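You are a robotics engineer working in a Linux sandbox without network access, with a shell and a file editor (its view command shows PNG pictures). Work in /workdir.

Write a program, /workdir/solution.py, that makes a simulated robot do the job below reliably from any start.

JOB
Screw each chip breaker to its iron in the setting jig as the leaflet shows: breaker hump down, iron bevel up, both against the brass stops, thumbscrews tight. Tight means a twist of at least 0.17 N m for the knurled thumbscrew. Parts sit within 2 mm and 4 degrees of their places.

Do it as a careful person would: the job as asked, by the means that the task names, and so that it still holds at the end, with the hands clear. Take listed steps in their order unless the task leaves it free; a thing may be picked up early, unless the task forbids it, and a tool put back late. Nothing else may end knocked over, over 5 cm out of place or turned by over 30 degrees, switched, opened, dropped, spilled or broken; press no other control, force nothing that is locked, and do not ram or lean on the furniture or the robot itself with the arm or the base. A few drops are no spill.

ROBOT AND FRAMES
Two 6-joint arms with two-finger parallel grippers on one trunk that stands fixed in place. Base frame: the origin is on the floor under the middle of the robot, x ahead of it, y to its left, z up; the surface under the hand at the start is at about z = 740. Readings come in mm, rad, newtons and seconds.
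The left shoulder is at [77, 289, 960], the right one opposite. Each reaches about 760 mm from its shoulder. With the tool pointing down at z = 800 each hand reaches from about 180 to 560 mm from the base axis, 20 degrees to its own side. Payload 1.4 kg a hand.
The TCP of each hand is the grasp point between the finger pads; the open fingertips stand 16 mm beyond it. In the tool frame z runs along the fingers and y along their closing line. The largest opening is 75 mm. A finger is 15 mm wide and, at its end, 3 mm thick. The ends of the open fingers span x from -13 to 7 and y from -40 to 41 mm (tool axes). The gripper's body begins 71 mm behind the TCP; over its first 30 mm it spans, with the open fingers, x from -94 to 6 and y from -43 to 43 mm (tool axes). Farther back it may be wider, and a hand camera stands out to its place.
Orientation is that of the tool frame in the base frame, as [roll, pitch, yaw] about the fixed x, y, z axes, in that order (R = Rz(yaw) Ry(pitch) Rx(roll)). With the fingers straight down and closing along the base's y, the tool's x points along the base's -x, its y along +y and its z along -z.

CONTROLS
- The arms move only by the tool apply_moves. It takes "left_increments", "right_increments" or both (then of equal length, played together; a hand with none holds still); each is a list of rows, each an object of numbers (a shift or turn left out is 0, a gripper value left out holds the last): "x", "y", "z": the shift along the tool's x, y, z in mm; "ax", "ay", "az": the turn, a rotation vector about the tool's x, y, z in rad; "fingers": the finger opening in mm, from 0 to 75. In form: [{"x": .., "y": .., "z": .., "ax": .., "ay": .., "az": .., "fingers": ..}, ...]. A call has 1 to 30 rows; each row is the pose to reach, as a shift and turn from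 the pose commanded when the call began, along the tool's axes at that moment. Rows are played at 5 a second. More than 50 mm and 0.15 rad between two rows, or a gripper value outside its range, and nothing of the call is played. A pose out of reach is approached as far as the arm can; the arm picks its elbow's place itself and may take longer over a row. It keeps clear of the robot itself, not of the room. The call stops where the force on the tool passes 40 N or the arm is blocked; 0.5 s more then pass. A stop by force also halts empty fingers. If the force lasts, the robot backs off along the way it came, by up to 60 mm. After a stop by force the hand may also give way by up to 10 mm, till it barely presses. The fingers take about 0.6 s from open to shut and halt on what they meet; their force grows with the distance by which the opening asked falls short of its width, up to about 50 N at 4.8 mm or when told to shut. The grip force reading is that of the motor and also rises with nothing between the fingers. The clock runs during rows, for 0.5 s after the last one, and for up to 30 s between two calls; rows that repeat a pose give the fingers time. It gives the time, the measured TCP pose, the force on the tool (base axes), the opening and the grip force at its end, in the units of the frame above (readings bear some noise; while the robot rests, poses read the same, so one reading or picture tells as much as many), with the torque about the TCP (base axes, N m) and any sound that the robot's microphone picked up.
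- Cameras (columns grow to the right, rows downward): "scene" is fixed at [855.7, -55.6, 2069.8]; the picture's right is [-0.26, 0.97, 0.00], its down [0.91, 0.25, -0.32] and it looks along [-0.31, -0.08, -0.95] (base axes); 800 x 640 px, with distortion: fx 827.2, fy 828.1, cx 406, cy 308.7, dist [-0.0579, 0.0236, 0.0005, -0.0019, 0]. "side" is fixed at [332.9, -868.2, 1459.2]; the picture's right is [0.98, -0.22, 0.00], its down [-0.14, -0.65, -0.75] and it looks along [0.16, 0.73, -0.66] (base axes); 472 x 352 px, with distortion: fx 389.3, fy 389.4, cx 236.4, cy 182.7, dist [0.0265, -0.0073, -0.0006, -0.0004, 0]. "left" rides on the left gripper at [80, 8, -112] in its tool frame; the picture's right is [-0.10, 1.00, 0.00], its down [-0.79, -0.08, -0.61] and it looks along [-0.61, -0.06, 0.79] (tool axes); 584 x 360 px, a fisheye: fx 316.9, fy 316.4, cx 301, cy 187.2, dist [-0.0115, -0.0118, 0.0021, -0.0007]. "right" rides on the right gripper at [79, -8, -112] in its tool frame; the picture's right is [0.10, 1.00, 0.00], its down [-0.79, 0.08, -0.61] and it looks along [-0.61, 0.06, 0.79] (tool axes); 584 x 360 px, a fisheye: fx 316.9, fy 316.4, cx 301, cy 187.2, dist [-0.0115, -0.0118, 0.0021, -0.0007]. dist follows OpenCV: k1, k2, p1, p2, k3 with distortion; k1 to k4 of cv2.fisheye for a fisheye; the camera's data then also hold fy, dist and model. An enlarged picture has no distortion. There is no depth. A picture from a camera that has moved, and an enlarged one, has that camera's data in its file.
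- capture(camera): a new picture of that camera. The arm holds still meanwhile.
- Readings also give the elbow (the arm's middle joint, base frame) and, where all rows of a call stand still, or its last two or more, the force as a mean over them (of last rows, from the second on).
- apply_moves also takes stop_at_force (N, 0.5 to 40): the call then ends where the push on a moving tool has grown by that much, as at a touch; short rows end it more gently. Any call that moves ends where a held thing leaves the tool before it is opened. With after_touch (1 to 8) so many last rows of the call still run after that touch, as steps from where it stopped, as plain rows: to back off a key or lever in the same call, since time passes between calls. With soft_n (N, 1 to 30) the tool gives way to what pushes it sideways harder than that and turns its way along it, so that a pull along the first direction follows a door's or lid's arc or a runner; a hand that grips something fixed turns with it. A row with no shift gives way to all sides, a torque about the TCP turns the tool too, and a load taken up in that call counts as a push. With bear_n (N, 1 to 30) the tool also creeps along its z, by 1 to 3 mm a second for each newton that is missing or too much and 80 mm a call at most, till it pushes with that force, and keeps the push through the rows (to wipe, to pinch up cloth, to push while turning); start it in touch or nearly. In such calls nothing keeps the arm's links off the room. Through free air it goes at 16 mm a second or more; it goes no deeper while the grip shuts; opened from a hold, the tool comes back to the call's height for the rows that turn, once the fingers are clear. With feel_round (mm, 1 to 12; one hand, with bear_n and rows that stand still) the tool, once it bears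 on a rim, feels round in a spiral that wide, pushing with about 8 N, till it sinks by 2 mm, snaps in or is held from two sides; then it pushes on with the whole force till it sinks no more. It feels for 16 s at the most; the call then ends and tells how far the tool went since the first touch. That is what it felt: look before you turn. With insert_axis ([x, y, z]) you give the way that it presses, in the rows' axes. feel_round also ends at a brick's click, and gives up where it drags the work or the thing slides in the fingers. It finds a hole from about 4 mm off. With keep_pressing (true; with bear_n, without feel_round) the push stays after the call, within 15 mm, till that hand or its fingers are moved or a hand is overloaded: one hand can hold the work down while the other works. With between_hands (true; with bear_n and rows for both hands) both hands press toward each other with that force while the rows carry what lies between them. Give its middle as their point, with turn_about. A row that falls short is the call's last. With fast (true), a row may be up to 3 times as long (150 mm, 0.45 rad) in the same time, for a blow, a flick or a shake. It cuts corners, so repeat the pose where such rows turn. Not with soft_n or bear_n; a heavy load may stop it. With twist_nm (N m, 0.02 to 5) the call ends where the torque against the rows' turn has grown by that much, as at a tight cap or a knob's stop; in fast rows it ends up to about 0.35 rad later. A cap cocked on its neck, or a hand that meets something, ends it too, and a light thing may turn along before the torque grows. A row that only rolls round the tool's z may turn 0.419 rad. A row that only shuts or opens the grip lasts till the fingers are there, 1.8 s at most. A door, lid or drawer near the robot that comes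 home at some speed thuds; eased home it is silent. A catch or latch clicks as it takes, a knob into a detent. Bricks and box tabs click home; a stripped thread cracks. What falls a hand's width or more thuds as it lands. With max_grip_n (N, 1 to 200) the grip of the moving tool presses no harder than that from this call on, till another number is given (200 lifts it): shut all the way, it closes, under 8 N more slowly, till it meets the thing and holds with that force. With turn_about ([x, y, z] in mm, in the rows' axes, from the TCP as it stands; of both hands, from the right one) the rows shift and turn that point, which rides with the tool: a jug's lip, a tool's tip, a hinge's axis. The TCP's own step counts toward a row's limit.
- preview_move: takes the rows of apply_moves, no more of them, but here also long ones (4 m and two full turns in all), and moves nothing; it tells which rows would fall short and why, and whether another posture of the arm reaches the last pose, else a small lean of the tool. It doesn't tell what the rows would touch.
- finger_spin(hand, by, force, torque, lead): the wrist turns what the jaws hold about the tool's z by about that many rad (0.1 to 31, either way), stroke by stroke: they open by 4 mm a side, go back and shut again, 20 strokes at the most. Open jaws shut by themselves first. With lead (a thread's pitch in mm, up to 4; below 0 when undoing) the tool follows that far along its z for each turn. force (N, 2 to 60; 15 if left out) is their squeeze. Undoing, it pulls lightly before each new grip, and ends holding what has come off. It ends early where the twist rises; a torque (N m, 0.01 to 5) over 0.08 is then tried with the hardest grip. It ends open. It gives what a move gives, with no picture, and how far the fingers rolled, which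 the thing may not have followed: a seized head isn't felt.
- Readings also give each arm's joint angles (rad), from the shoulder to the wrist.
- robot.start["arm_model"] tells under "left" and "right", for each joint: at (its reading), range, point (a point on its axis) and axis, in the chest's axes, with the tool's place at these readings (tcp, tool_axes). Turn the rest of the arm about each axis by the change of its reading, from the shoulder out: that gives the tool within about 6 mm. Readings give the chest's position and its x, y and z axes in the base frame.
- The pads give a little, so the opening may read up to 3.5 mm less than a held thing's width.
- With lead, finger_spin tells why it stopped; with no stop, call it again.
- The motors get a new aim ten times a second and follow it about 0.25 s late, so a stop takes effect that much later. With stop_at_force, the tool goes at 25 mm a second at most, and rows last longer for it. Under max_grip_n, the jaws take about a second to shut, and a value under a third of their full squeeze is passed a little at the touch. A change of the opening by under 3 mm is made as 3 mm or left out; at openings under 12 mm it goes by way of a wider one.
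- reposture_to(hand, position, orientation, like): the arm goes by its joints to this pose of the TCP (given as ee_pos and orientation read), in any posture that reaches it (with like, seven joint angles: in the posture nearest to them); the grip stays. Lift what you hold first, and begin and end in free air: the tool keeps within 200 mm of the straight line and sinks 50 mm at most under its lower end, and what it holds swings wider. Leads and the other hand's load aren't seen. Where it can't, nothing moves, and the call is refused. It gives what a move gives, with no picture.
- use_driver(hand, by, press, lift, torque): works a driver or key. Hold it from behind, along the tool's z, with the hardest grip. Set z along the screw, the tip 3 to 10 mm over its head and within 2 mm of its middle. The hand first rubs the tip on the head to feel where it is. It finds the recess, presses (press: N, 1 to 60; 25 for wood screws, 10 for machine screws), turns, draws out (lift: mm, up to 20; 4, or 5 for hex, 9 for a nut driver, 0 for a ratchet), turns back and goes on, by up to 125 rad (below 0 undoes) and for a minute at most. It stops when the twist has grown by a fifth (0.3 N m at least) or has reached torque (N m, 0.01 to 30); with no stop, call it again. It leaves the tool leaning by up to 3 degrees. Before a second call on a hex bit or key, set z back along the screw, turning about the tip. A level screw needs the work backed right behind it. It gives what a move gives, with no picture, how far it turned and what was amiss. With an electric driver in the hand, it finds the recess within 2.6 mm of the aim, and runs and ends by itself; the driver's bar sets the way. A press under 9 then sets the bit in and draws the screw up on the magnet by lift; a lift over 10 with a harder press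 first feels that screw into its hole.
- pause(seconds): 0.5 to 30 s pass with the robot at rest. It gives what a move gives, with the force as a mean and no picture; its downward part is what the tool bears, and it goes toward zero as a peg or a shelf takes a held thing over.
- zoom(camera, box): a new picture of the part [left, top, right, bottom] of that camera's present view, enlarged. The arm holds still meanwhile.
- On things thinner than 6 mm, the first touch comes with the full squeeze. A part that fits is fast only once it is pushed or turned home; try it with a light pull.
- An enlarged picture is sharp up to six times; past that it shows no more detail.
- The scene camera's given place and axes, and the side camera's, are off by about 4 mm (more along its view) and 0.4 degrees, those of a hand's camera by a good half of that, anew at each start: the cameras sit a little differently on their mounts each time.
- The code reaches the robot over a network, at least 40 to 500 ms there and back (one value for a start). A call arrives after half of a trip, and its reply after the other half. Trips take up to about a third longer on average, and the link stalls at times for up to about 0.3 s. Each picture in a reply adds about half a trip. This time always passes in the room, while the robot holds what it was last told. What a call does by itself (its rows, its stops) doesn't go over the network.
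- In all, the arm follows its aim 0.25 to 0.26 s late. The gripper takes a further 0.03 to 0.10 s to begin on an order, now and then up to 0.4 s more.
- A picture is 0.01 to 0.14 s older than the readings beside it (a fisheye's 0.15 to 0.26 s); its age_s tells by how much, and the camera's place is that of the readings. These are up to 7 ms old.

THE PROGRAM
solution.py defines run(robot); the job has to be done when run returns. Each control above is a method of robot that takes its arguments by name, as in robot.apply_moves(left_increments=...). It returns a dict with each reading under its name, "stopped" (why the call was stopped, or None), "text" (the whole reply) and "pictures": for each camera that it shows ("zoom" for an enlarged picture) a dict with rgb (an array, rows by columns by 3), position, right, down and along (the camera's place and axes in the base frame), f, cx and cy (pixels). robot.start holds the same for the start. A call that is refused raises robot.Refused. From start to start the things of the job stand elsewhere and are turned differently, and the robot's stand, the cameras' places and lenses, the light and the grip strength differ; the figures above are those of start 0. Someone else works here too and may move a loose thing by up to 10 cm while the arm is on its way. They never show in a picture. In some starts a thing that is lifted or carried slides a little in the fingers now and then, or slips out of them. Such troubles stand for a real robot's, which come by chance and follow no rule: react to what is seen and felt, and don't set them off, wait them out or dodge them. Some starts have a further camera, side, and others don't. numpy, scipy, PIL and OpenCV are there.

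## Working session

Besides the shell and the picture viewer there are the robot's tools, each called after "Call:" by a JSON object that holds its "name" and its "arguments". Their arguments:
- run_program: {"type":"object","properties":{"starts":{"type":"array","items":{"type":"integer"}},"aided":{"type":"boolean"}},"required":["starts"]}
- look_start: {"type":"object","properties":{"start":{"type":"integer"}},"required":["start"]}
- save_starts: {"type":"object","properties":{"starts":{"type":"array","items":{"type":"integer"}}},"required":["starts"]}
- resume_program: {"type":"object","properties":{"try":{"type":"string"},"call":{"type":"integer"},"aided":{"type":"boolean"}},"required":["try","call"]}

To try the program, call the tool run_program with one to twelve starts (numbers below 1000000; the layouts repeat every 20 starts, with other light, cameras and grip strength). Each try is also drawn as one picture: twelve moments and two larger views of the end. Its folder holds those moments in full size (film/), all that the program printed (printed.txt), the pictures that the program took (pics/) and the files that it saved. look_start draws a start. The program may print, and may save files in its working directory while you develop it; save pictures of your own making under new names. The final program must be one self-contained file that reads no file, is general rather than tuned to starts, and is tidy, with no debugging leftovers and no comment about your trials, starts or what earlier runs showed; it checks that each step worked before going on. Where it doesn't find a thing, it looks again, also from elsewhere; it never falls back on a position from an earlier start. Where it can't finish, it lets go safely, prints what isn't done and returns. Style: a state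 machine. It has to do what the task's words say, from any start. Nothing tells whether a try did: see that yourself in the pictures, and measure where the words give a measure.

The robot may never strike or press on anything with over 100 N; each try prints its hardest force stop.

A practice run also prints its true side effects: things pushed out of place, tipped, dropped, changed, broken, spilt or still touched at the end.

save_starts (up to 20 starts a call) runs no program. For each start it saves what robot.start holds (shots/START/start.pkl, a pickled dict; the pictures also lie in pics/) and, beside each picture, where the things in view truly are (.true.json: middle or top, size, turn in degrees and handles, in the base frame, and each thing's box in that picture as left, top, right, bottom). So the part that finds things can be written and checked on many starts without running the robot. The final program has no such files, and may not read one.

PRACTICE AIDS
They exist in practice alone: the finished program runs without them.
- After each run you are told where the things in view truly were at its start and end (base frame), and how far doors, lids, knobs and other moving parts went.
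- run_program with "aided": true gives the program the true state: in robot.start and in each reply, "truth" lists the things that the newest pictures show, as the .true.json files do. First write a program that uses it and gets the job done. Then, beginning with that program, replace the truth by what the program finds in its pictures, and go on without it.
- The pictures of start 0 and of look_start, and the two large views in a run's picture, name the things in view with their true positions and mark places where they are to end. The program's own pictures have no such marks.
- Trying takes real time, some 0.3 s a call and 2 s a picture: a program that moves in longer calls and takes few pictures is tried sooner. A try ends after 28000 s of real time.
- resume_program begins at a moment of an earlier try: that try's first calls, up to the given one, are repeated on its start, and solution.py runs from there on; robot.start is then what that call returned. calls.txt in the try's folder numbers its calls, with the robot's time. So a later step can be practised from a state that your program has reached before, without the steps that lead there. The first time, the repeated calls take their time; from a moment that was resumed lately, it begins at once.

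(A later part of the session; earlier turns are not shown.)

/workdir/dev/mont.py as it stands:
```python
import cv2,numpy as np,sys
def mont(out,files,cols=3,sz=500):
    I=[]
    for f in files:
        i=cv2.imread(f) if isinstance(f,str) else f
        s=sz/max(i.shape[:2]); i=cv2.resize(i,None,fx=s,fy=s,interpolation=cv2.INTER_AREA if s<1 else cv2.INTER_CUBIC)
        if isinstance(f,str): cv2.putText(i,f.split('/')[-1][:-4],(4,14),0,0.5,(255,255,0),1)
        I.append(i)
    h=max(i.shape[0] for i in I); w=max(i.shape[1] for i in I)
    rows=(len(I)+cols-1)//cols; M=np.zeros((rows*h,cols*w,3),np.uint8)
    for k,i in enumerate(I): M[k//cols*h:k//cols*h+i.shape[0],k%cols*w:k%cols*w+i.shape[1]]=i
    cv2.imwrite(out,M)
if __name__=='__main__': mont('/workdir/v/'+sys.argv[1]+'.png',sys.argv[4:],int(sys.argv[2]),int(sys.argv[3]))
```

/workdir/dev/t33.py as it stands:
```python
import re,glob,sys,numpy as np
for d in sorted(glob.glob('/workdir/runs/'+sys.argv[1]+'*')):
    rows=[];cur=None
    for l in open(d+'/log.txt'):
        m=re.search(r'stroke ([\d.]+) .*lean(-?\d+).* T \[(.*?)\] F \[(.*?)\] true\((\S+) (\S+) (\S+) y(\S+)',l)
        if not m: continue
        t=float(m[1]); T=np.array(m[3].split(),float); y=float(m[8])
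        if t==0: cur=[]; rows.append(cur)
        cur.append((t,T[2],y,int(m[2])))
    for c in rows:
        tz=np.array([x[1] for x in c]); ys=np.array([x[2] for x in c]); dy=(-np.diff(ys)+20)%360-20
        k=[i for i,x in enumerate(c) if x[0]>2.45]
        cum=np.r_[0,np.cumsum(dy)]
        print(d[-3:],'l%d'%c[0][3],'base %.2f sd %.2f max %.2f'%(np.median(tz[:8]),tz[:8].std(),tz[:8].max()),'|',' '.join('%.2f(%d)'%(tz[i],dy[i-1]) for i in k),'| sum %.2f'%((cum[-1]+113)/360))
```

Call:
{"name": "run_program", "arguments": {"starts": [160,163,166,174,175,176,177,178,164,184,161,167], "aided": true}}

```text
start 160: the program ran to its end; ended at 1573 s after 924 calls; force stops 1, the hardest at 40 N; side effects: none; picture: runs/051_start160/film.png
truly, at the start (base frame, mm): narrow chip breaker middle [510.0, 110.0, 756.0], turned -90.0 degrees; narrow plane iron middle [600.0, -400.0, 757.0], turned -90.0 degrees; medium chip breaker middle [600.0, 110.0, 756.0], turned -90.0 degrees; medium plane iron middle [423.0, -404.0, 757.0], turned -93.0 degrees; wide chip breaker middle [420.0, 110.0, 756.0], turned -90.0 degrees; wide plane iron middle [510.0, -400.0, 757.0], turned -90.0 degrees; knurled thumbscrew middle [319.0, -194.0, 749.0], turned 173.0 degrees; knurled thumbscrew middle [384.0, -123.0, 749.0], turned -34.0 degrees; knurled thumbscrew middle [399.0, -283.0, 749.0], turned -156.0 degrees; plane frog middle [395.0, 382.0, 752.0], turned -90.0 degrees; steel knob ring middle [385.0, 510.0, 744.0], turned -90.0 degrees; plane handle middle [510.0, 406.0, 805.0], turned -90.0 degrees; plane knob middle [510.0, 320.0, 774.0], turned -90.0 degrees; knurled handle bolt middle [610.0, 315.0, 812.0], turned -90.0 degrees; grey plane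 body middle [510.0, 640.0, 776.0], turned -90.0 degrees
truly, at the end (base frame, mm): narrow chip breaker middle [566.0, -50.0, 764.0], turned 180.0 degrees; narrow plane iron middle [546.0, -50.0, 768.0], turned -180.0 degrees; medium chip breaker middle [566.0, -130.0, 764.0], turned 180.0 degrees; medium plane iron middle [540.0, -130.0, 768.0], turned 180.0 degrees; wide chip breaker middle [566.0, -218.0, 764.0], turned 180.0 degrees; wide plane iron middle [536.0, -218.0, 768.0], turned 179.0 degrees; knurled thumbscrew middle [550.0, -130.0, 771.0], turned -120.0 degrees; knurled thumbscrew middle [550.0, -218.0, 771.0], turned 41.0 degrees; knurled thumbscrew middle [550.0, -50.0, 771.0], turned 19.0 degrees; plane frog middle [395.0, 382.0, 752.0], turned -90.0 degrees; steel knob ring middle [385.0, 510.0, 744.0], turned -90.0 degrees; plane handle middle [510.0, 406.0, 805.0], turned -90.0 degrees; plane knob middle [510.0, 320.0, 774.0], turned -90.0 degrees; grey plane body middle [510.0, 640.0, 776.0], turned -90.0 degrees; knurled handle bolt middle [610.0, 315.0, 812.0], turned -90.0 degrees
troubles 0 moves 17 seated 6 tight 3 t 1573

start 163: the program ran to its end; ended at 1462 s after 919 calls; force stops 0; side effects: none; picture: runs/051_start163/film.png
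truly, at the start (base frame, mm): narrow chip breaker middle [360.0, 160.0, 756.0], turned -90.0 degrees; narrow plane iron middle [450.0, -350.0, 757.0], turned -90.0 degrees; medium chip breaker middle [450.0, 160.0, 756.0], turned -90.0 degrees; medium plane iron middle [270.0, -350.0, 757.0], turned -90.0 degrees; wide chip breaker middle [270.0, 160.0, 756.0], turned -90.0 degrees; wide plane iron middle [359.0, -349.0, 757.0], turned -91.0 degrees; knurled thumbscrew middle [212.0, 70.0, 749.0], turned 26.0 degrees; knurled thumbscrew middle [246.0, -97.0, 748.0], turned -14.0 degrees; knurled thumbscrew middle [240.0, -223.0, 749.0], turned 4.0 degrees; knurled handle bolt middle [460.0, 365.0, 812.0], turned -90.0 degrees; plane knob middle [360.0, 370.0, 774.0], turned -90.0 degrees; plane handle middle [360.0, 456.0, 805.0], turned -90.0 degrees; plane frog middle [245.0, 432.0, 752.0], turned -90.0 degrees; chip breaker leaflet middle [654.0, -131.0, 873.0], turned -107.0 degrees
truly, at the end (base frame, mm): narrow chip breaker middle [416.0, 0.0, 764.0], turned 179.0 degrees; narrow plane iron middle [396.0, 0.0, 768.0], turned 179.0 degrees; medium chip breaker middle [416.0, -80.0, 764.0], turned 180.0 degrees; medium plane iron middle [390.0, -80.0, 768.0], turned 179.0 degrees; wide chip breaker middle [416.0, -168.0, 764.0], turned 180.0 degrees; wide plane iron middle [386.0, -168.0, 768.0], turned 180.0 degrees; knurled thumbscrew middle [400.0, -80.0, 771.0], turned -135.0 degrees; knurled thumbscrew middle [400.0, -168.0, 771.0], turned -115.0 degrees; knurled thumbscrew middle [400.0, 0.0, 771.0], turned 89.0 degrees; plane handle middle [360.0, 456.0, 805.0], turned -90.0 degrees; plane frog middle [245.0, 432.0, 752.0], turned -90.0 degrees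; plane knob middle [360.0, 370.0, 774.0], turned -90.0 degrees; steel knob ring middle [235.0, 560.0, 744.0], turned -90.0 degrees; knurled handle bolt middle [460.0, 365.0, 812.0], turned -90.0 degrees; grey plane body middle [360.0, 690.0, 776.0], turned -90.0 degrees; end rail middle [430.0, -695.0, 749.0], turned 1.0 degrees
troubles 0 moves 12 seated 6 tight 3 t 1462

start 166: the program ran to its end; ended at 1443 s after 872 calls; force stops 1, the hardest at 40 N; side effects: none; picture: runs/051_start166/film.png
truly, at the start (base frame, mm): narrow chip breaker middle [460.0, 110.0, 756.0], turned -90.0 degrees; narrow plane iron middle [550.0, -400.0, 757.0], turned -90.0 degrees; medium chip breaker middle [550.0, 110.0, 756.0], turned -90.0 degrees; medium plane iron middle [370.0, -400.0, 757.0], turned -90.0 degrees; wide chip breaker middle [370.0, 110.0, 756.0], turned -90.0 degrees; wide plane iron middle [452.0, -399.0, 757.0], turned -94.0 degrees; knurled thumbscrew middle [262.0, 1.0, 749.0], turned -50.0 degrees; knurled thumbscrew middle [305.0, -135.0, 756.0], turned -90.0 degrees; knurled thumbscrew middle [303.0, -242.0, 749.0], turned -147.0 degrees; plane knob middle [460.0, 320.0, 774.0], turned -90.0 degrees; knurled handle bolt middle [560.0, 315.0, 812.0], turned -90.0 degrees; plane frog middle [345.0, 382.0, 752.0], turned -90.0 degrees; plane handle middle [460.0, 406.0, 805.0], turned -90.0 degrees
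truly, at the end (base frame, mm): narrow chip breaker middle [516.0, -50.0, 764.0], turned 180.0 degrees; narrow plane iron middle [496.0, -50.0, 768.0], turned 179.0 degrees; medium chip breaker middle [516.0, -130.0, 764.0], turned 179.0 degrees; medium plane iron middle [490.0, -130.0, 768.0], turned 179.0 degrees; wide chip breaker middle [516.0, -218.0, 764.0], turned 179.0 degrees; wide plane iron middle [486.0, -218.0, 768.0], turned 180.0 degrees; knurled thumbscrew middle [500.0, -50.0, 771.0], turned 170.0 degrees; knurled thumbscrew middle [500.0, -218.0, 771.0], turned 68.0 degrees; knurled thumbscrew middle [500.0, -130.0, 771.0], turned -13.0 degrees; plane frog middle [345.0, 382.0, 752.0], turned -90.0 degrees; steel knob ring middle [335.0, 510.0, 744.0], turned -90.0 degrees; plane handle middle [460.0, 406.0, 805.0], turned -90.0 degrees; plane knob middle [460.0, 320.0, 774.0], turned -90.0 degrees; grey plane body middle [460.0, 640.0, 776.0], turned -90.0 degrees; knurled handle bolt middle [560.0, 315.0, 812.0], turned -90.0 degrees
troubles 1 moves 12 seated 6 tight 3 t 1442

start 174: the program ran to its end; ended at 1477 s after 816 calls; force stops 0; side effects: none; picture: runs/051_start174/film.png
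truly, at the start (base frame, mm): narrow chip breaker middle [410.0, 210.0, 756.0], turned -90.0 degrees; narrow plane iron middle [480.0, -301.0, 757.0], turned -89.0 degrees; medium chip breaker middle [500.0, 210.0, 756.0], turned -90.0 degrees; medium plane iron middle [320.0, -300.0, 757.0], turned -90.0 degrees; wide chip breaker middle [320.0, 210.0, 756.0], turned -90.0 degrees; wide plane iron middle [400.0, -298.0, 757.0], turned -92.0 degrees; knurled thumbscrew middle [284.0, 78.0, 749.0], turned 70.0 degrees; knurled thumbscrew middle [282.0, 1.0, 749.0], turned -136.0 degrees; knurled thumbscrew middle [265.0, -137.0, 749.0], turned -89.0 degrees; knurled handle bolt middle [510.0, 415.0, 812.0], turned -90.0 degrees; plane knob middle [410.0, 420.0, 774.0], turned -90.0 degrees; plane handle middle [410.0, 506.0, 805.0], turned -90.0 degrees; plane frog middle [295.0, 482.0, 752.0], turned -90.0 degrees; steel knob ring middle [285.0, 610.0, 744.0], turned -90.0 degrees
truly, at the end (base frame, mm): narrow chip breaker middle [466.0, 50.0, 764.0], turned 179.0 degrees; narrow plane iron middle [446.0, 50.0, 768.0], turned 180.0 degrees; medium chip breaker middle [466.0, -30.0, 764.0], turned 179.0 degrees; medium plane iron middle [440.0, -30.0, 768.0], turned 179.0 degrees; wide chip breaker middle [466.0, -118.0, 764.0], turned 180.0 degrees; wide plane iron middle [436.0, -118.0, 768.0], turned 180.0 degrees; knurled thumbscrew middle [450.0, -118.0, 771.0], turned -137.0 degrees; knurled thumbscrew middle [450.0, 50.0, 771.0], turned 82.0 degrees; knurled thumbscrew middle [450.0, -30.0, 771.0], turned 67.0 degrees; plane frog middle [295.0, 482.0, 752.0], turned -90.0 degrees; plane handle middle [410.0, 506.0, 805.0], turned -90.0 degrees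; plane knob middle [410.0, 420.0, 774.0], turned -90.0 degrees; steel knob ring middle [285.0, 610.0, 744.0], turned -90.0 degrees; knurled handle bolt middle [510.0, 415.0, 812.0], turned -90.0 degrees; end rail middle [480.0, -645.0, 749.0], turned 1.0 degrees; grey plane body middle [410.0, 740.0, 776.0], turned -90.0 degrees
troubles 0 moves 10 seated 6 tight 3 t 1476

start 175: the program ran to its end; ended at 1563 s after 846 calls; force stops 0; side effects: none; picture: runs/051_start175/film.png
truly, at the start (base frame, mm): narrow chip breaker middle [460.0, 110.0, 756.0], turned -90.0 degrees; narrow plane iron middle [550.0, -400.0, 757.0], turned -90.0 degrees; medium chip breaker middle [550.0, 110.0, 756.0], turned -90.0 degrees; medium plane iron middle [376.0, -389.0, 757.0], turned -92.0 degrees; wide chip breaker middle [370.0, 110.0, 756.0], turned -90.0 degrees; wide plane iron middle [471.0, -398.0, 757.0], turned -89.0 degrees; knurled thumbscrew middle [333.0, -56.0, 749.0], turned 88.0 degrees; knurled thumbscrew middle [331.0, 12.0, 749.0], turned -147.0 degrees; knurled thumbscrew middle [309.0, -242.0, 749.0], turned 145.0 degrees; plane knob middle [460.0, 320.0, 774.0], turned -90.0 degrees; plane frog middle [345.0, 382.0, 752.0], turned -90.0 degrees; knurled handle bolt middle [560.0, 315.0, 812.0], turned -90.0 degrees; plane handle middle [460.0, 406.0, 805.0], turned -90.0 degrees; chip breaker leaflet middle [759.0, -151.0, 873.0], turned -86.0 degrees; steel knob ring middle [335.0, 510.0, 744.0], turned -90.0 degrees
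truly, at the end (base frame, mm): narrow chip breaker middle [516.0, -50.0, 764.0], turned 180.0 degrees; narrow plane iron middle [495.0, -50.0, 768.0], turned 180.0 degrees; medium chip breaker middle [516.0, -130.0, 764.0], turned 180.0 degrees; medium plane iron middle [490.0, -130.0, 768.0], turned 179.0 degrees; wide chip breaker middle [516.0, -218.0, 764.0], turned 180.0 degrees; wide plane iron middle [486.0, -218.0, 768.0], turned 179.0 degrees; knurled thumbscrew middle [500.0, -50.0, 771.0], turned 163.0 degrees; knurled thumbscrew middle [500.0, -218.0, 771.0], turned 7.0 degrees; knurled thumbscrew middle [500.0, -130.0, 771.0], turned -88.0 degrees; plane frog middle [345.0, 382.0, 752.0], turned -90.0 degrees; plane handle middle [460.0, 406.0, 805.0], turned -90.0 degrees; plane knob middle [460.0, 320.0, 774.0], turned -90.0 degrees; grey plane body middle [460.0, 640.0, 776.0], turned -90.0 degrees; knurled handle bolt middle [560.0, 315.0, 812.0], turned -90.0 degrees
troubles 0 moves 11 seated 6 tight 3 t 1562

start 176: the program ran to its end; ended at 1559 s after 879 calls; force stops 0; side effects: none; picture: runs/051_start176/film.png
truly, at the start (base frame, mm): narrow chip breaker middle [460.0, 210.0, 756.0], turned -90.0 degrees; narrow plane iron middle [550.0, -300.0, 757.0], turned -90.0 degrees; medium chip breaker middle [550.0, 210.0, 756.0], turned -90.0 degrees; medium plane iron middle [370.0, -300.0, 757.0], turned -90.0 degrees; wide chip breaker middle [370.0, 210.0, 756.0], turned -90.0 degrees; wide plane iron middle [460.0, -300.0, 757.0], turned -90.0 degrees; knurled thumbscrew middle [269.0, 85.0, 749.0], turned -19.0 degrees; knurled thumbscrew middle [305.0, -35.0, 756.0], turned -90.0 degrees; knurled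 thumbscrew middle [335.0, -95.0, 749.0], turned -109.0 degrees; plane knob middle [460.0, 420.0, 774.0], turned -90.0 degrees; knurled handle bolt middle [560.0, 415.0, 812.0], turned -90.0 degrees; plane frog middle [345.0, 482.0, 752.0], turned -90.0 degrees; plane handle middle [460.0, 506.0, 805.0], turned -90.0 degrees; end rail middle [530.0, -645.0, 749.0], turned 1.0 degrees
truly, at the end (base frame, mm): narrow chip breaker middle [516.0, 50.0, 764.0], turned 180.0 degrees; narrow plane iron middle [496.0, 50.0, 768.0], turned 180.0 degrees; medium chip breaker middle [516.0, -30.0, 764.0], turned 180.0 degrees; medium plane iron middle [490.0, -30.0, 768.0], turned 180.0 degrees; wide chip breaker middle [516.0, -118.0, 764.0], turned 179.0 degrees; wide plane iron middle [486.0, -118.0, 768.0], turned 179.0 degrees; knurled thumbscrew middle [500.0, -118.0, 771.0], turned 162.0 degrees; knurled thumbscrew middle [500.0, -30.0, 771.0], turned 75.0 degrees; knurled thumbscrew middle [500.0, 50.0, 771.0], turned 42.0 degrees; plane frog middle [345.0, 482.0, 752.0], turned -90.0 degrees; plane handle middle [460.0, 506.0, 805.0], turned -90.0 degrees; steel knob ring middle [335.0, 610.0, 744.0], turned -90.0 degrees; plane knob middle [460.0, 420.0, 774.0], turned -90.0 degrees; knurled handle bolt middle [560.0, 415.0, 812.0], turned -90.0 degrees; end rail middle [530.0, -645.0, 749.0], turned 1.0 degrees; grey plane body middle [460.0, 740.0, 776.0], turned -90.0 degrees
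troubles 1 moves 12 seated 6 tight 3 t 1558

start 177: the program ran to its end; ended at 2077 s after 1096 calls; force stops 1, the hardest at 40 N; side effects: none; picture: runs/051_start177/film.png
truly, at the start (base frame, mm): narrow chip breaker middle [560.0, 210.0, 756.0], turned -90.0 degrees; narrow plane iron middle [650.0, -300.0, 757.0], turned -90.0 degrees; medium chip breaker middle [650.0, 210.0, 756.0], turned -90.0 degrees; medium plane iron middle [470.0, -300.0, 757.0], turned -90.0 degrees; wide chip breaker middle [470.0, 210.0, 756.0], turned -90.0 degrees; wide plane iron middle [560.0, -300.0, 757.0], turned -90.0 degrees; knurled thumbscrew middle [379.0, 25.0, 748.0], turned 107.0 degrees; knurled thumbscrew middle [405.0, -35.0, 756.0], turned -90.0 degrees; knurled thumbscrew middle [380.0, -145.0, 749.0], turned 75.0 degrees; plane frog middle [445.0, 482.0, 752.0], turned -90.0 degrees; plane knob middle [560.0, 420.0, 774.0], turned -90.0 degrees
truly, at the end (base frame, mm): narrow chip breaker middle [616.0, 50.0, 764.0], turned 180.0 degrees; narrow plane iron middle [596.0, 50.0, 768.0], turned 180.0 degrees; medium chip breaker middle [616.0, -30.0, 764.0], turned 180.0 degrees; medium plane iron middle [590.0, -30.0, 768.0], turned 180.0 degrees; wide chip breaker middle [616.0, -118.0, 764.0], turned 180.0 degrees; wide plane iron middle [586.0, -118.0, 768.0], turned 179.0 degrees; knurled thumbscrew middle [600.0, -118.0, 771.0], turned -178.0 degrees; knurled thumbscrew middle [600.0, -30.0, 771.0], turned -50.0 degrees; knurled thumbscrew middle [600.0, 50.0, 771.0], turned -133.0 degrees; plane handle middle [560.0, 506.0, 805.0], turned -90.0 degrees; plane knob middle [560.0, 420.0, 774.0], turned -90.0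 degrees; knurled handle bolt middle [660.0, 415.0, 812.0], turned -90.0 degrees
troubles 2 moves 16 seated 6 tight 3 t 2076

start 178: the program ran to its end; ended at 1501 s after 889 calls; force stops 0; side effects: none; picture: runs/051_start178/film.png
truly, at the start (base frame, mm): narrow chip breaker middle [510.0, 110.0, 756.0], turned -90.0 degrees; narrow plane iron middle [599.0, -399.0, 757.0], turned -92.0 degrees; medium chip breaker middle [600.0, 110.0, 756.0], turned -90.0 degrees; medium plane iron middle [416.0, -400.0, 757.0], turned -90.0 degrees; wide chip breaker middle [420.0, 110.0, 756.0], turned -90.0 degrees; wide plane iron middle [510.0, -400.0, 757.0], turned -90.0 degrees; knurled thumbscrew middle [332.0, 20.0, 749.0], turned -169.0 degrees; knurled thumbscrew middle [379.0, -69.0, 749.0], turned -168.0 degrees; knurled thumbscrew middle [350.0, -279.0, 749.0], turned 132.0 degrees; plane knob middle [510.0, 320.0, 774.0], turned -90.0 degrees; plane frog middle [395.0, 382.0, 752.0], turned -90.0 degrees; knurled handle bolt middle [610.0, 315.0, 812.0], turned -90.0 degrees; plane handle middle [510.0, 406.0, 805.0], turned -90.0 degrees; steel knob ring middle [385.0, 510.0, 744.0], turned -90.0 degrees
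truly, at the end (base frame, mm): narrow chip breaker middle [566.0, -50.0, 764.0], turned 179.0 degrees; narrow plane iron middle [546.0, -50.0, 768.0], turned 179.0 degrees; medium chip breaker middle [566.0, -130.0, 764.0], turned 179.0 degrees; medium plane iron middle [540.0, -130.0, 768.0], turned 180.0 degrees; wide chip breaker middle [566.0, -218.0, 764.0], turned 180.0 degrees; wide plane iron middle [536.0, -218.0, 768.0], turned 179.0 degrees; knurled thumbscrew middle [550.0, -218.0, 771.0], turned -83.0 degrees; knurled thumbscrew middle [550.0, -50.0, 771.0], turned -38.0 degrees; knurled thumbscrew middle [550.0, -130.0, 771.0], turned 20.0 degrees; plane frog middle [395.0, 382.0, 752.0], turned -90.0 degrees; steel knob ring middle [385.0, 510.0, 744.0], turned -90.0 degrees; plane handle middle [510.0, 406.0, 805.0], turned -90.0 degrees; plane knob middle [510.0, 320.0, 774.0], turned -90.0 degrees; grey plane body middle [510.0, 640.0, 776.0], turned -90.0 degrees; knurled handle bolt middle [610.0, 315.0, 812.0], turned -90.0 degrees
troubles 0 moves 12 seated 6 tight 3 t 1500

start 164: the program ran to its end; ended at 1870 s after 978 calls; force stops 0; side effects: none; picture: runs/051_start164/film.png
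truly, at the start (base frame, mm): narrow chip breaker middle [560.0, 60.0, 756.0], turned -90.0 degrees; narrow plane iron middle [650.0, -450.0, 757.0], turned -90.0 degrees; medium chip breaker middle [650.0, 60.0, 756.0], turned -90.0 degrees; medium plane iron middle [472.0, -454.0, 757.0], turned -90.0 degrees; wide chip breaker middle [470.0, 60.0, 756.0], turned -90.0 degrees; wide plane iron middle [560.0, -450.0, 757.0], turned -90.0 degrees; knurled thumbscrew middle [381.0, -144.0, 748.0], turned -125.0 degrees; knurled thumbscrew middle [367.0, -233.0, 749.0], turned 56.0 degrees; knurled thumbscrew middle [383.0, -362.0, 749.0], turned 35.0 degrees; steel knob ring middle [435.0, 460.0, 744.0], turned -90.0 degrees; plane frog middle [445.0, 332.0, 752.0], turned -90.0 degrees; plane handle middle [560.0, 356.0, 805.0], turned -90.0 degrees; plane knob middle [560.0, 270.0, 774.0], turned -90.0 degrees; grey plane body middle [560.0, 590.0, 776.0], turned -90.0 degrees; knurled handle bolt middle [660.0, 265.0, 812.0], turned -90.0 degrees
truly, at the end (base frame, mm): narrow chip breaker middle [616.0, -100.0, 764.0], turned 180.0 degrees; narrow plane iron middle [596.0, -100.0, 768.0], turned 180.0 degrees; medium chip breaker middle [616.0, -180.0, 764.0], turned 180.0 degrees; medium plane iron middle [590.0, -180.0, 768.0], turned 180.0 degrees; wide chip breaker middle [616.0, -268.0, 764.0], turned 180.0 degrees; wide plane iron middle [586.0, -268.0, 768.0], turned 180.0 degrees; knurled thumbscrew middle [600.0, -180.0, 771.0], turned -86.0 degrees; knurled thumbscrew middle [600.0, -268.0, 771.0], turned -151.0 degrees; knurled thumbscrew middle [600.0, -100.0, 771.0], turned 163.0 degrees; steel knob ring middle [435.0, 460.0, 744.0], turned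 -90.0 degrees; plane frog middle [445.0, 332.0, 752.0], turned -90.0 degrees; plane handle middle [560.0, 356.0, 805.0], turned -90.0 degrees; plane knob middle [560.0, 270.0, 774.0], turned -90.0 degrees
troubles 0 moves 14 seated 6 tight 3 t 1869

start 184: the program ran to its end; ended at 2469 s after 1403 calls; force stops 0; side effects: none; picture: runs/051_start184/film.png
truly, at the start (base frame, mm): narrow chip breaker middle [560.0, 60.0, 756.0], turned -90.0 degrees; narrow plane iron middle [650.0, -450.0, 757.0], turned -90.0 degrees; medium chip breaker middle [650.0, 60.0, 756.0], turned -90.0 degrees; medium plane iron middle [472.0, -454.0, 757.0], turned -90.0 degrees; wide chip breaker middle [470.0, 60.0, 756.0], turned -90.0 degrees; wide plane iron middle [560.0, -450.0, 757.0], turned -90.0 degrees; knurled thumbscrew middle [381.0, -144.0, 748.0], turned -125.0 degrees; knurled thumbscrew middle [367.0, -233.0, 749.0], turned 56.0 degrees; knurled thumbscrew middle [383.0, -362.0, 749.0], turned 35.0 degrees; steel knob ring middle [435.0, 460.0, 744.0], turned -90.0 degrees; plane frog middle [445.0, 332.0, 752.0], turned -90.0 degrees; plane handle middle [560.0, 356.0, 805.0], turned -90.0 degrees; plane knob middle [560.0, 270.0, 774.0], turned -90.0 degrees; grey plane body middle [560.0, 590.0, 776.0], turned -90.0 degrees; knurled handle bolt middle [660.0, 265.0, 812.0], turned -90.0 degrees
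truly, at the end (base frame, mm): narrow chip breaker middle [616.0, -100.0, 764.0], turned -180.0 degrees; narrow plane iron middle [596.0, -100.0, 768.0], turned -180.0 degrees; medium chip breaker middle [616.0, -180.0, 764.0], turned 179.0 degrees; medium plane iron middle [590.0, -180.0, 768.0], turned 179.0 degrees; wide chip breaker middle [614.0, -268.0, 764.0], turned 0.0 degrees; wide plane iron middle [586.0, -268.0, 768.0], turned 180.0 degrees; knurled thumbscrew middle [600.0, -180.0, 771.0], turned 150.0 degrees; knurled thumbscrew middle [643.0, -270.0, 775.0], turned 59.0 degrees; knurled thumbscrew middle [600.0, -100.0, 771.0], turned 33.0 degrees; steel knob ring middle [435.0, 460.0, 744.0], turned -90.0 degrees; plane frog middle [445.0, 332.0, 752.0], turned -90.0 degrees; plane handle middle [560.0, 356.0, 805.0], turned -90.0 degrees; grey plane body middle [560.0, 590.0, 776.0], turned -90.0 degrees; plane knob middle [560.0, 270.0, 774.0], turned -90.0 degrees
troubles 15 moves 38 seated 6 tight 2 t 2469

start 161: the program ran to its end; ended at 1615 s after 925 calls; force stops 0; side effects: none; picture: runs/051_start161/film.png
truly, at the start (base frame, mm): narrow chip breaker middle [510.0, 160.0, 756.0], turned -90.0 degrees; narrow plane iron middle [600.0, -348.0, 757.0], turned -93.0 degrees; medium chip breaker middle [600.0, 160.0, 756.0], turned -90.0 degrees; medium plane iron middle [430.0, -353.0, 757.0], turned -90.0 degrees; wide chip breaker middle [420.0, 160.0, 756.0], turned -90.0 degrees; wide plane iron middle [510.0, -350.0, 757.0], turned -90.0 degrees; knurled thumbscrew middle [397.0, -40.0, 748.0], turned -102.0 degrees; knurled thumbscrew middle [337.0, 18.0, 749.0], turned -60.0 degrees; knurled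 thumbscrew middle [329.0, -149.0, 748.0], turned -54.0 degrees; plane knob middle [510.0, 370.0, 774.0], turned -90.0 degrees; plane frog middle [395.0, 432.0, 752.0], turned -90.0 degrees; knurled handle bolt middle [610.0, 365.0, 812.0], turned -90.0 degrees; plane handle middle [510.0, 456.0, 805.0], turned -90.0 degrees; steel knob ring middle [385.0, 560.0, 744.0], turned -90.0 degrees
truly, at the end (base frame, mm): narrow chip breaker middle [566.0, 0.0, 764.0], turned 180.0 degrees; narrow plane iron middle [546.0, 0.0, 768.0], turned 180.0 degrees; medium chip breaker middle [566.0, -80.0, 764.0], turned 180.0 degrees; medium plane iron middle [540.0, -80.0, 768.0], turned 180.0 degrees; wide chip breaker middle [566.0, -168.0, 764.0], turned 180.0 degrees; wide plane iron middle [536.0, -168.0, 768.0], turned 180.0 degrees; knurled thumbscrew middle [550.0, -168.0, 771.0], turned -47.0 degrees; knurled thumbscrew middle [550.0, -80.0, 771.0], turned 15.0 degrees; knurled thumbscrew middle [550.0, 0.0, 771.0], turned -116.0 degrees; plane frog middle [395.0, 432.0, 752.0], turned -90.0 degrees; steel knob ring middle [385.0, 560.0, 744.0], turned -90.0 degrees; plane handle middle [510.0, 456.0, 805.0], turned -90.0 degrees; plane knob middle [510.0, 370.0, 774.0], turned -90.0 degrees; knurled handle bolt middle [610.0, 365.0, 812.0], turned -90.0 degrees; grey plane body middle [510.0, 690.0, 776.0], turned -90.0 degrees
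troubles 2 moves 14 seated 6 tight 3 t 1614

start 167: the program ran to its end; ended at 1874 s after 977 calls; force stops 0; side effects: none; picture: runs/051_start167/film.png
truly, at the start (base frame, mm): narrow chip breaker middle [510.0, 260.0, 756.0], turned -90.0 degrees; narrow plane iron middle [600.0, -250.0, 757.0], turned -90.0 degrees; medium chip breaker middle [600.0, 260.0, 756.0], turned -90.0 degrees; medium plane iron middle [420.0, -250.0, 757.0], turned -90.0 degrees; wide chip breaker middle [420.0, 260.0, 756.0], turned -90.0 degrees; wide plane iron middle [510.0, -250.0, 757.0], turned -90.0 degrees; knurled thumbscrew middle [348.0, 190.0, 749.0], turned 179.0 degrees; knurled thumbscrew middle [384.0, 131.0, 751.0], turned 94.0 degrees; knurled thumbscrew middle [362.0, -140.0, 749.0], turned 144.0 degrees; plane knob middle [510.0, 470.0, 774.0], turned -90.0 degrees; plane frog middle [395.0, 532.0, 752.0], turned -90.0 degrees; knurled handle bolt middle [610.0, 465.0, 812.0], turned -90.0 degrees; plane handle middle [510.0, 556.0, 805.0], turned -90.0 degrees
truly, at the end (base frame, mm): narrow chip breaker middle [565.0, 100.0, 764.0], turned 180.0 degrees; narrow plane iron middle [546.0, 100.0, 768.0], turned 180.0 degrees; medium chip breaker middle [566.0, 20.0, 764.0], turned -180.0 degrees; medium plane iron middle [540.0, 20.0, 768.0], turned 179.0 degrees; wide chip breaker middle [566.0, -68.0, 764.0], turned 180.0 degrees; wide plane iron middle [536.0, -68.0, 768.0], turned 180.0 degrees; knurled thumbscrew middle [549.0, 100.0, 771.0], turned -30.0 degrees; knurled thumbscrew middle [550.0, 20.0, 771.0], turned 55.0 degrees; knurled thumbscrew middle [550.0, -68.0, 771.0], turned -52.0 degrees; plane frog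 middle [395.0, 532.0, 752.0], turned -90.0 degrees; plane handle middle [510.0, 556.0, 805.0], turned -90.0 degrees; plane knob middle [510.0, 470.0, 774.0], turned -90.0 degrees; steel knob ring middle [385.0, 660.0, 744.0], turned -90.0 degrees; knurled handle bolt middle [610.0, 465.0, 812.0], turned -90.0 degrees; end rail middle [580.0, -595.0, 749.0], turned 1.0 degrees
troubles 0 moves 14 seated 6 tight 3 t 1873
```

```bash
cd /workdir/dev; ./sm 051 | cut -c1-700; python3 t33.py 051 | awk '{printf "%s:%s(%s) ", $1,$NF,$(NF-3)}'; grep -h TEXT ../runs/051*/log.txt | cut -c1-120 | head
```

```text
051_start160 30:wBr 67:nBr 105:DmBl 123:mBr 161:wIr 195:mIr 228:mIr 278:nIr <284 stopped in row 2 (right hand): t> 313:nIr 353:Sr 390:T 540:Sr 576:T 733:Sr 766:T END troubles 0 moves 17 tight 3 real 1932 cpu 95 t=1573 learnfail 1
051_start161 30:wBr <44 stopped in row 5 (right hand): t> [44 carry the right arm didn't get there: stopped in row 5 (right hand): the he] 46:search 53:wBr 88:nBl 123:DmBl 141:mBr 176:wIr 207:mIr 241:DnIr 252:nIr 290:Sl 325:T 496:Sr <513 stopped in row 4 (right hand): t> [513 carry the right arm didn't get there: stopped in row 4 (right hand): the he] 515:search 523:Sr 557:T 708:Sr 750:T END troubles 2 moves 14 tight 3 real 1848 cpu 79 t=1614 learnfail 0
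051_start163 30:wBr 66:nBr 104:mBl 142:mIr 174:mIr 210:wIr 244:nIr 279:nIr 317:Sl 354:T 507:Sr 544:T 693:Sr 735:Sr 772:T END troubles 0 moves 12 tight 3 real 1783 cpu 68 t=1462 learnfail 1
051_start164 26:search 33:wBr 71:DnBl 86:nBr 122:DmBl 139:mBr 179:wIr 215:mIr 247:mIr 283:DnIr 297:nIr 328:nIr 363:Sr 399:T 555:Sr 589:T 763:Sr 800:T END troubles 0 moves 14 tight 3 real 2079 cpu 85 t=1869 learnfail 0
051_start166 29:wBr 66:nBr 102:DmBl 119:mBr 153:mIr 184:mIr 214:wIr 248:nIr 280:nIr 319:Sr 353:T 500:Sr 534:T 683:Sr 713:T <831 stopped in row 8 (right hand): t> [831 turn_screw the hand has met something while it turned the thumbscrew] 833:T END troubles 1 moves 12 tight 3 real 1723 cpu 66 t=1442 learnfail 0
051_start167 32:wBl 69:nBl 101:DmBl 115:mBl 155:mIr 187:mIr 220:wIr 253:DnIr 264:nIr 300:nIl 340:Sl 376:T 529:Sr 566:T 730:Sl 771:Sl 807:T END troubles 0 moves 14 tight 3 real 2020 cpu 77 t=1873 learnfail 0
051_start174 30:wBr 66:nBl 101:mBl 141:mIr 171:wIr 205:nIr 234:nIr 271:Sr 305:T 448:Sl 485:T 635:Sr 671:T END troubles 0 moves 10 tight 3 real 1726 cpu 53 t=1476 learnfail 0
051_start175 30:wBr 67:nBr 104:DmBl 120:mBr 159:mIr 196:wIr 231:nIr 263:nIr 300:Sr 336:T 482:Sr 519:T 665:Sr 699:T END troubles 0 moves 11 tight 3 real 1728 cpu 57 t=1562 learnfail 0
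051_start176 30:wBr 68:nBl 104:mBl <115 stopped in row 6 (left hand): th> [115 grasp the left arm didn't get there: stopped in row 6 (left hand): the held] 117:search 124:mBl 164:mIr 194:mIr 230:wIr 261:nIr 294:nIr 334:Sr 368:T 517:Sr 551:T 698:Sl 735:T END troubles 1 moves 12 tight 3 real 1766 cpu 58 t=1558 learnfail 0
051_start177 32:nBl <60 stopped in row 16 (left hand): t> [60 set_down the left arm didn't get there: stopped in row 16 (left hand): the ] 62:search 73:wBl 105:wBr 143:DmBl 157:mBl 193:mBr 232:mIr 265:wIr 300:DnIr [311 drag the narrow iron didn't follow the fingers] 313:search 319:DnIr 332:nIr 364:nIr 405:Sr 439:T 636:Sl 673:T 876:Sr 910:T END troubles 2 moves 16 tight 3 real 2228 cpu 88 t=2076 learnfail 0
051_start178 30:wBr 66:nBr 104:DmBl 122:mBr 157:mIr 189:wIr 220:DnIr 233:nIr 262:nIr 302:Sr 339:T 488:Sr 524:T 673:Sl 710:T END troubles 0 moves 12 tight 3 real 1733 cpu 68 t=1500 learnfail 0
051_start184 32:wBl 65:wBr 99:DnBl 114:nBr 150:DmBl 165:mBr 203:wIr 240:mIr 274:mIr 307:DnIr 321:nIr 351:nIr 390:Sr 426:T [527 turn_screw the thumbscrew isn't between the fingers] 529:T [534 reach_screw the thumbscrew doesn't stand in its hole] 544:Sr 580:T 758:Sr 799:T [832 turn_screw the thumbscrew isn't between the fingers] 834:T [838 reach_screw the thumbscrew doesn't stand in its hole] 857:Sr [861 grasp the thumbscrew has moved] 863:search 879:PSr [890 pinch the thumbscrew isn't in the fingers] 892:search 902:search 912:search 924:Sr 954:search 964:search 982:Sr 999:Sr 1033:T 1138:T 1155:Sr 1196:Sr 1230:T END troubles 15 moves 38 tight 2 real 2617 cpu 140 t=2469 learnfail 0
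160:3.57(0.75(0)) 160:3.57(0.50(0)) 160:3.59(0.46(0)) 161:3.66(0.87(0)) 161:3.58(0.83(0)) 161:3.66(0.46(0)) 163:3.57(0.76(0)) 163:3.57(0.67(0)) 163:3.56(0.66(0)) 164:3.64(0.76(0)) 164:3.67(0.37(0)) 164:3.67(0.58(0)) 166:3.57(0.43(0)) 166:3.57(0.48(0)) 166:3.56(0.46(0)) 167:3.57(0.45(0)) 167:3.63(0.66(0)) 167:3.66(0.58(0)) 174:3.57(0.83(0)) 174:3.56(0.79(0)) 174:3.57(0.58(0)) 175:3.57(0.74(0)) 175:3.56(0.46(0)) 175:3.56(0.63(0)) 176:3.57(0.48(0)) 176:3.56(0.52(-1)) 176:3.57(0.86(0)) 177:3.70(0.39(0)) 177:3.70(0.34(0)) 177:3.73(0.66(0)) 178:3.57(0.60(0)) 178:3.57(0.80(0)) 178:3.66(0.38(0)) 184:3.02(0.08(19)) 184:3.67(0.46(0)) 184:0.54(|) 184:3.12(0.10(46)) 184:3.66(0.74(0)) [987 1706] TEXT right hand out of reach, approached as far as the arm can: row 1 (row 1: the arm can't take that pose fr
[988 1706] TEXT right hand out of reach, approached as far as the arm can: row 1 (row 1: the arm can't take that pose fr
[989 1707] TEXT right hand out of reach, approached as far as the arm can: row 1 (row 1: the arm can't take that pose fr
```

```bash
cd /workdir/dev; W=175 ./lg 051_start184 20 100 | grep "wide B\|GRASP\|APPROACH\|CARRY\|SET" | head -40; W=175 ./lg 051_start184 190 203 | grep -i "check\|measure"; python3 - <<'E'
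import sys
from lib import *
print(open('sv.py').read()[:600])
E
```

```text
[26 53] APPROACH wide B l c3.4 (-205 250 27 yaw-90 lean10 cant-0) -> (-225.0 215.0 19.0 y45.0 t0.0@0) grasp
[32 69]   sighting wide B near (-204.8 240.6 19.0 y-90.0 t0.1@-83) r0.73 true(-205 240 16 y90 t0 top18)
[32 69] GRASP wide B l c3.4 (-205 250 27 yaw-90 lean10 cant-0) -> (-225.0 215.0 19.0 y45.0 t0.0@0) grasp
[35 72]   sighting wide B near (-204.7 240.7 19.1 y-90.0 t0.1@-82) r0.72 true(-205 240 16 y90 t0 top18)
[45 85]   measure wide B (-206.5 242.6 42.4 y-89.5 t1.1@-73) r0.64 d [0.2 0.3 1.2] [ 0.  -0.4  0.5] true(-207 242 38 y90 t1 top42)
[45 85]   measure wide B (-206.5 243.0 43.0 y-89.5 t1.3@-83) r0.65 d [0.2 0.7 1.8] [ 0.2 -0.5  0.6] true(-207 242 38 y90 t1 top42)
[45 85] CARRY
[48 93]   measure wide B (-223.9 216.4 43.0 y44.8 t0.6@60) r0.64 d [-0.  -0.3  0.5] [-0.2 -0.  -0.3] true(-223 216 39 y225 t1 top43)
[48 93]   measure wide B (-224.0 216.3 43.2 y44.8 t0.7@53) r0.64 d [-0.2 -0.4  0.8] [-0.2  0.1 -0.3] true(-223 216 39 y225 t1 top43)
[51 96]   measure wide B (-225.0 215.0 29.2 y45.2 t0.4@91) r0.66 d [-0.1 -0.1  0.2] [-0.1 -0.  -0. ] true(-224 215 26 y225 t1 top29)
[51 96]   measure wide B (-225.0 215.0 29.3 y45.2 t0.4@86) r0.66 d [-0.2 -0.1  0.3] [-0.1  0.  -0. ] true(-224 215 26 y225 t1 top29)
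[51 96] SET_DOWN
[59 107]   sighting wide B near (-225.3 214.6 19.4 y45.0 t2.2@-84) r0.74 true(-224 215 16 y225 t0 top18)
[59 107] APPROACH wide B r c0.4 (-234 205 26 yaw45 lean21 cant2) -> (-59.4 -88.0 26.5 y0.0 t0.0@0) grasp
[65 124]   sighting wide B near (-224.9 214.4 19.3 y44.9 t2.2@-84) r0.76 true(-224 215 16 y225 t0 top18)
[65 124] GRASP wide B r c0.4 (-234 205 26 yaw45 lean21 cant2) -> (-59.4 -88.0 26.5 y0.0 t0.0@0) grasp
[68 127]   sighting wide B near (-224.9 214.3 19.2 y44.9 t1.8@-84) r0.76 true(-224 215 16 y225 t0 top18)
[77 139]   measure wide B (-226.1 212.5 39.4 y44.6 t1.1@-12) r0.64 d [ 0.5  0.1 -0.3] [-1.1  0.6 -0.2] true(-226 213 37 y225 t1 top40)
[77 139]   measure wide B (-225.9 212.8 39.1 y44.6 t1.1@-13) r0.64 d [ 0.7  0.3 -0.6] [-1.1  0.6 -0.2] true(-226 213 37 y225 t1 top40)
[77 139] CARRY
[82 147]   measure wide B (-59.4 -85.4 49.8 y0.4 t0.8@-155) r0.54 d [ 0.5 -0.2 -0.4] [-0.2 -0.5  0.4] true(-59 -85 48 y180 t0 top51)
[82 147]   measure wide B (-58.9 -85.3 49.4 y0.4 t1.0@-155) r0.55 d [ 1.  -0.2 -0.8] [-0.1 -0.6  0.4] true(-59 -85 48 y180 t0 top51)
[85 151]   measure wide B (-59.4 -88.0 37.4 y0.2 t0.2@91) r0.65 d [ 0.3  0.4 -0.4] [-0.1  0.   0.2] true(-60 -88 35 y180 t1 top39)
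[85 151]   measure wide B (-59.1 -88.0 37.1 y0.3 t0.2@126) r0.64 d [ 0.6  0.5 -0.7] [-0.  -0.1  0.3] true(-60 -88 35 y180 t1 top39)
[85 151] SET_DOWN
[93 164]   sighting wide B near (-59.6 -88.0 26.5 y-0.5 t0.1@-9) r0.72 true(-59 -88 24 y180 t0 top27)
[93 164] APPROACH narrow B l c2.4 (-117 240 37 yaw-0 lean28 cant0) -> (-190.3 240.3 19.0 y90.0 t0.0@158) drag
[195 355] CHECK_JIG
[199 363]   measure narrow B (-59.4 80.6 26.5 y0.1 t0.0@1) r0.89 d [-0.   0.6 -0. ] [-0.   0.   0.1] true(-59 80 24 y0 t0 top26)
[199 363]   measure medium B (-59.7 0.6 26.5 y-0.0 t0.0@-164) r0.94 d [-0.3  0.6 -0. ] [ 0. -0. -0.] true(-60 0 24 y360 t0 top26)
[199 363]   measure wide B (-59.5 -87.8 26.5 y-0.2 t0.0@-104) r0.81 d [-0.1  0.2 -0. ] [ 0.  -0.  -0.2] true(-59 -88 24 y180 t0 top27)
from harness import *
def screw_lines(t,eye,place):
    m,ax=place[:3,3],place[:3,2]; sight=unit(eye-m); r=ax@sight; up=ax*np.sign(r); ac=unit(np.cross(up,sight))
    L=t.lines.copy()
    if r<0: L[:,t.parts==3]*=-1
    return (m+L@np.stack([np.cross(ac,up),ac,up])).mean(0)
def crop(v,t,place,sz=260,rad=24,chan=None):
    c=v.pixels(place[:3,3]); h=rad*v.lens['f']/np.linalg.norm(place[:3,3]-v.place[:3,3]); k=sz/(2*h)
    M=np.array([[k,0,sz/2-k*c[0]],[0,k,sz/2-k*c[1]]])
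    src=v.lens['rgb'][...,::-1].copy() if chan is None else cv2.cvtColor(np.uint8(np.clip(80+2.5*chan,0,255)),cv2.COLOR_GRAY2
```

```bash
cd /workdir/dev; W=150 ./lg 051_start184 0 26 | grep "sighting.* [BI] "; grep -h "sighting .* [BI] any" ../runs/0{37,44,51}*/log.txt | awk '$1 ~ /^\[2$/' | grep -o "r[01]\.[0-9]*" | sort | uniq -c | awk '{printf "%s:%s ",$2,$1}'; cd ..; python3 -c "
import cv2,numpy as np
a=cv2.imread('runs/051_start184/im/032.png'); import os; print(sorted(os.listdir('runs/051_start184/im'))[:10])
b=cv2.imread('runs/051_start184/im/002.png'); print(b.shape)
c=cv2.imread('runs/051_start184/im/199.png'); print(c.shape)
c=cv2.resize(c,(584,int(584*c.shape[0]/c.shape[1])))
L=np.vstack([a,c]); b=cv2.resize(b[200:520,150:600],None,fx=1.6,fy=1.6); H=max(len(L),len(b)); pad=lambda x:np.pad(x,((0,H-len(x)),(0,0),(0,0)))
cv2.imwrite('v/s.png',np.hstack([pad(L),pad(b)]))"
```

```text
[3 6]   sighting wide I any (-115.2 -269.5 19.0 y90.0 t0.0@89) r1.00 true(-115 -270 17 y90 t0 top19)
[3 6]   sighting medium I any (-203.6 -273.6 19.0 y90.2 t0.0@-21) r1.00 true(-203 -274 17 y90 t0 top19)
[3 6]   sighting narrow I any (-25.4 -269.5 19.0 y90.0 t0.0@-95) r1.00 true(-25 -270 17 y90 t0 top19)
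[3 6]   sighting wide B any (-204.9 240.5 19.0 y-90.0 t0.0@84) r0.78 true(-205 240 16 y90 t0 top18)
[3 6]   sighting medium B any (-25.6 239.4 19.0 y90.1 t0.0@-85) r0.77 true(-25 240 16 y90 t0 top18)
[3 6]   sighting narrow B any (-115.3 240.3 19.0 y90.0 t0.0@158) r0.95 true(-115 240 16 y90 t0 top18)
r1.00:6 ['003.png', '004.png', '005.png', '006.png', '009.png', '012.png', '015.png', '020.png', '023.png', '026.png'][ WARN:0@0.011] global loadsave.cpp:275 findDecoder imread_('runs/051_start184/im/002.png'): can't open/read file: check file path/integrity
Traceback (most recent call last):
  File "<string>", line 4, in <module>
    b=cv2.imread('runs/051_start184/im/002.png'); print(b.shape)
                                                        ^^^^^^^
AttributeError: 'NoneType' object has no attribute 'shape'
```

View /workdir/v/s.png

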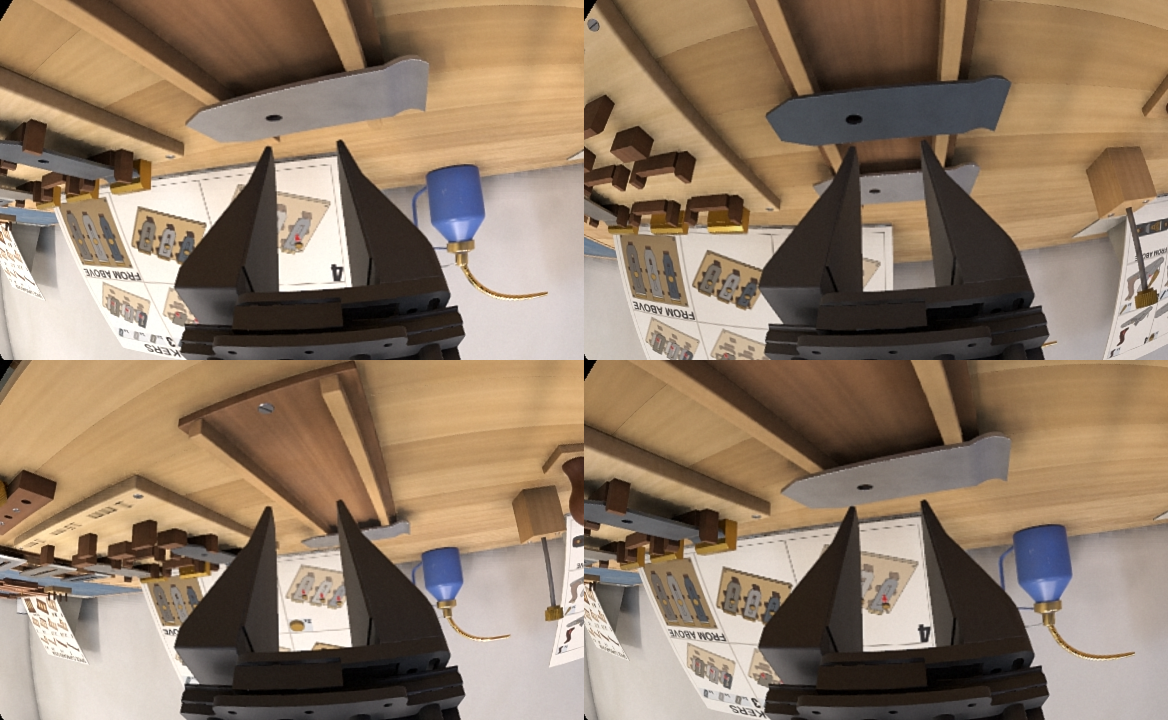

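```bash
cd /workdir; python3 -c "
import cv2,numpy as np
a=cv2.imread('runs/051_start184/im/032.png')
b=cv2.imread('runs/051_start184/im/003.png')
c=cv2.imread('runs/051_start184/im/199.png')
c=cv2.resize(c,(360,int(360*c.shape[0]/c.shape[1])))
b=cv2.resize(b[290:430,370:510],(360,360),interpolation=cv2.INTER_CUBIC); pad=lambda x:np.pad(x[:360],((0,max(0,360-len(x))),(0,0),(0,0)))
cv2.imwrite('v/s.png',np.hstack([pad(b),a,pad(c)]))"; sed -n '/^def search_edges/,/^def /p' src/b_vision.py
```

```text
def search_edges(sights_at, spread, count=3):
    """Like fit_edges, for a place that may lie many pixels off."""
    sight = max(sights_at(np.zeros(6)), key=lambda each: len(each.edges.points))
    starts = [np.zeros(6)]
    if len(sight.edges.points) > 10:
        starts += list(likely_changes(sight, spread, count))
    stiffness = np.linalg.inv(spread)
    best = max((fit_edges(sights_at, spread, (6, 4, 3), start) for start in starts),
               key=lambda fit: fit.matched - fit.change @ stiffness @ fit.change)
    return fit_edges(sights_at, spread, (3, 2), best.change)


def match_station(view, pivot, spread, count=3):
```

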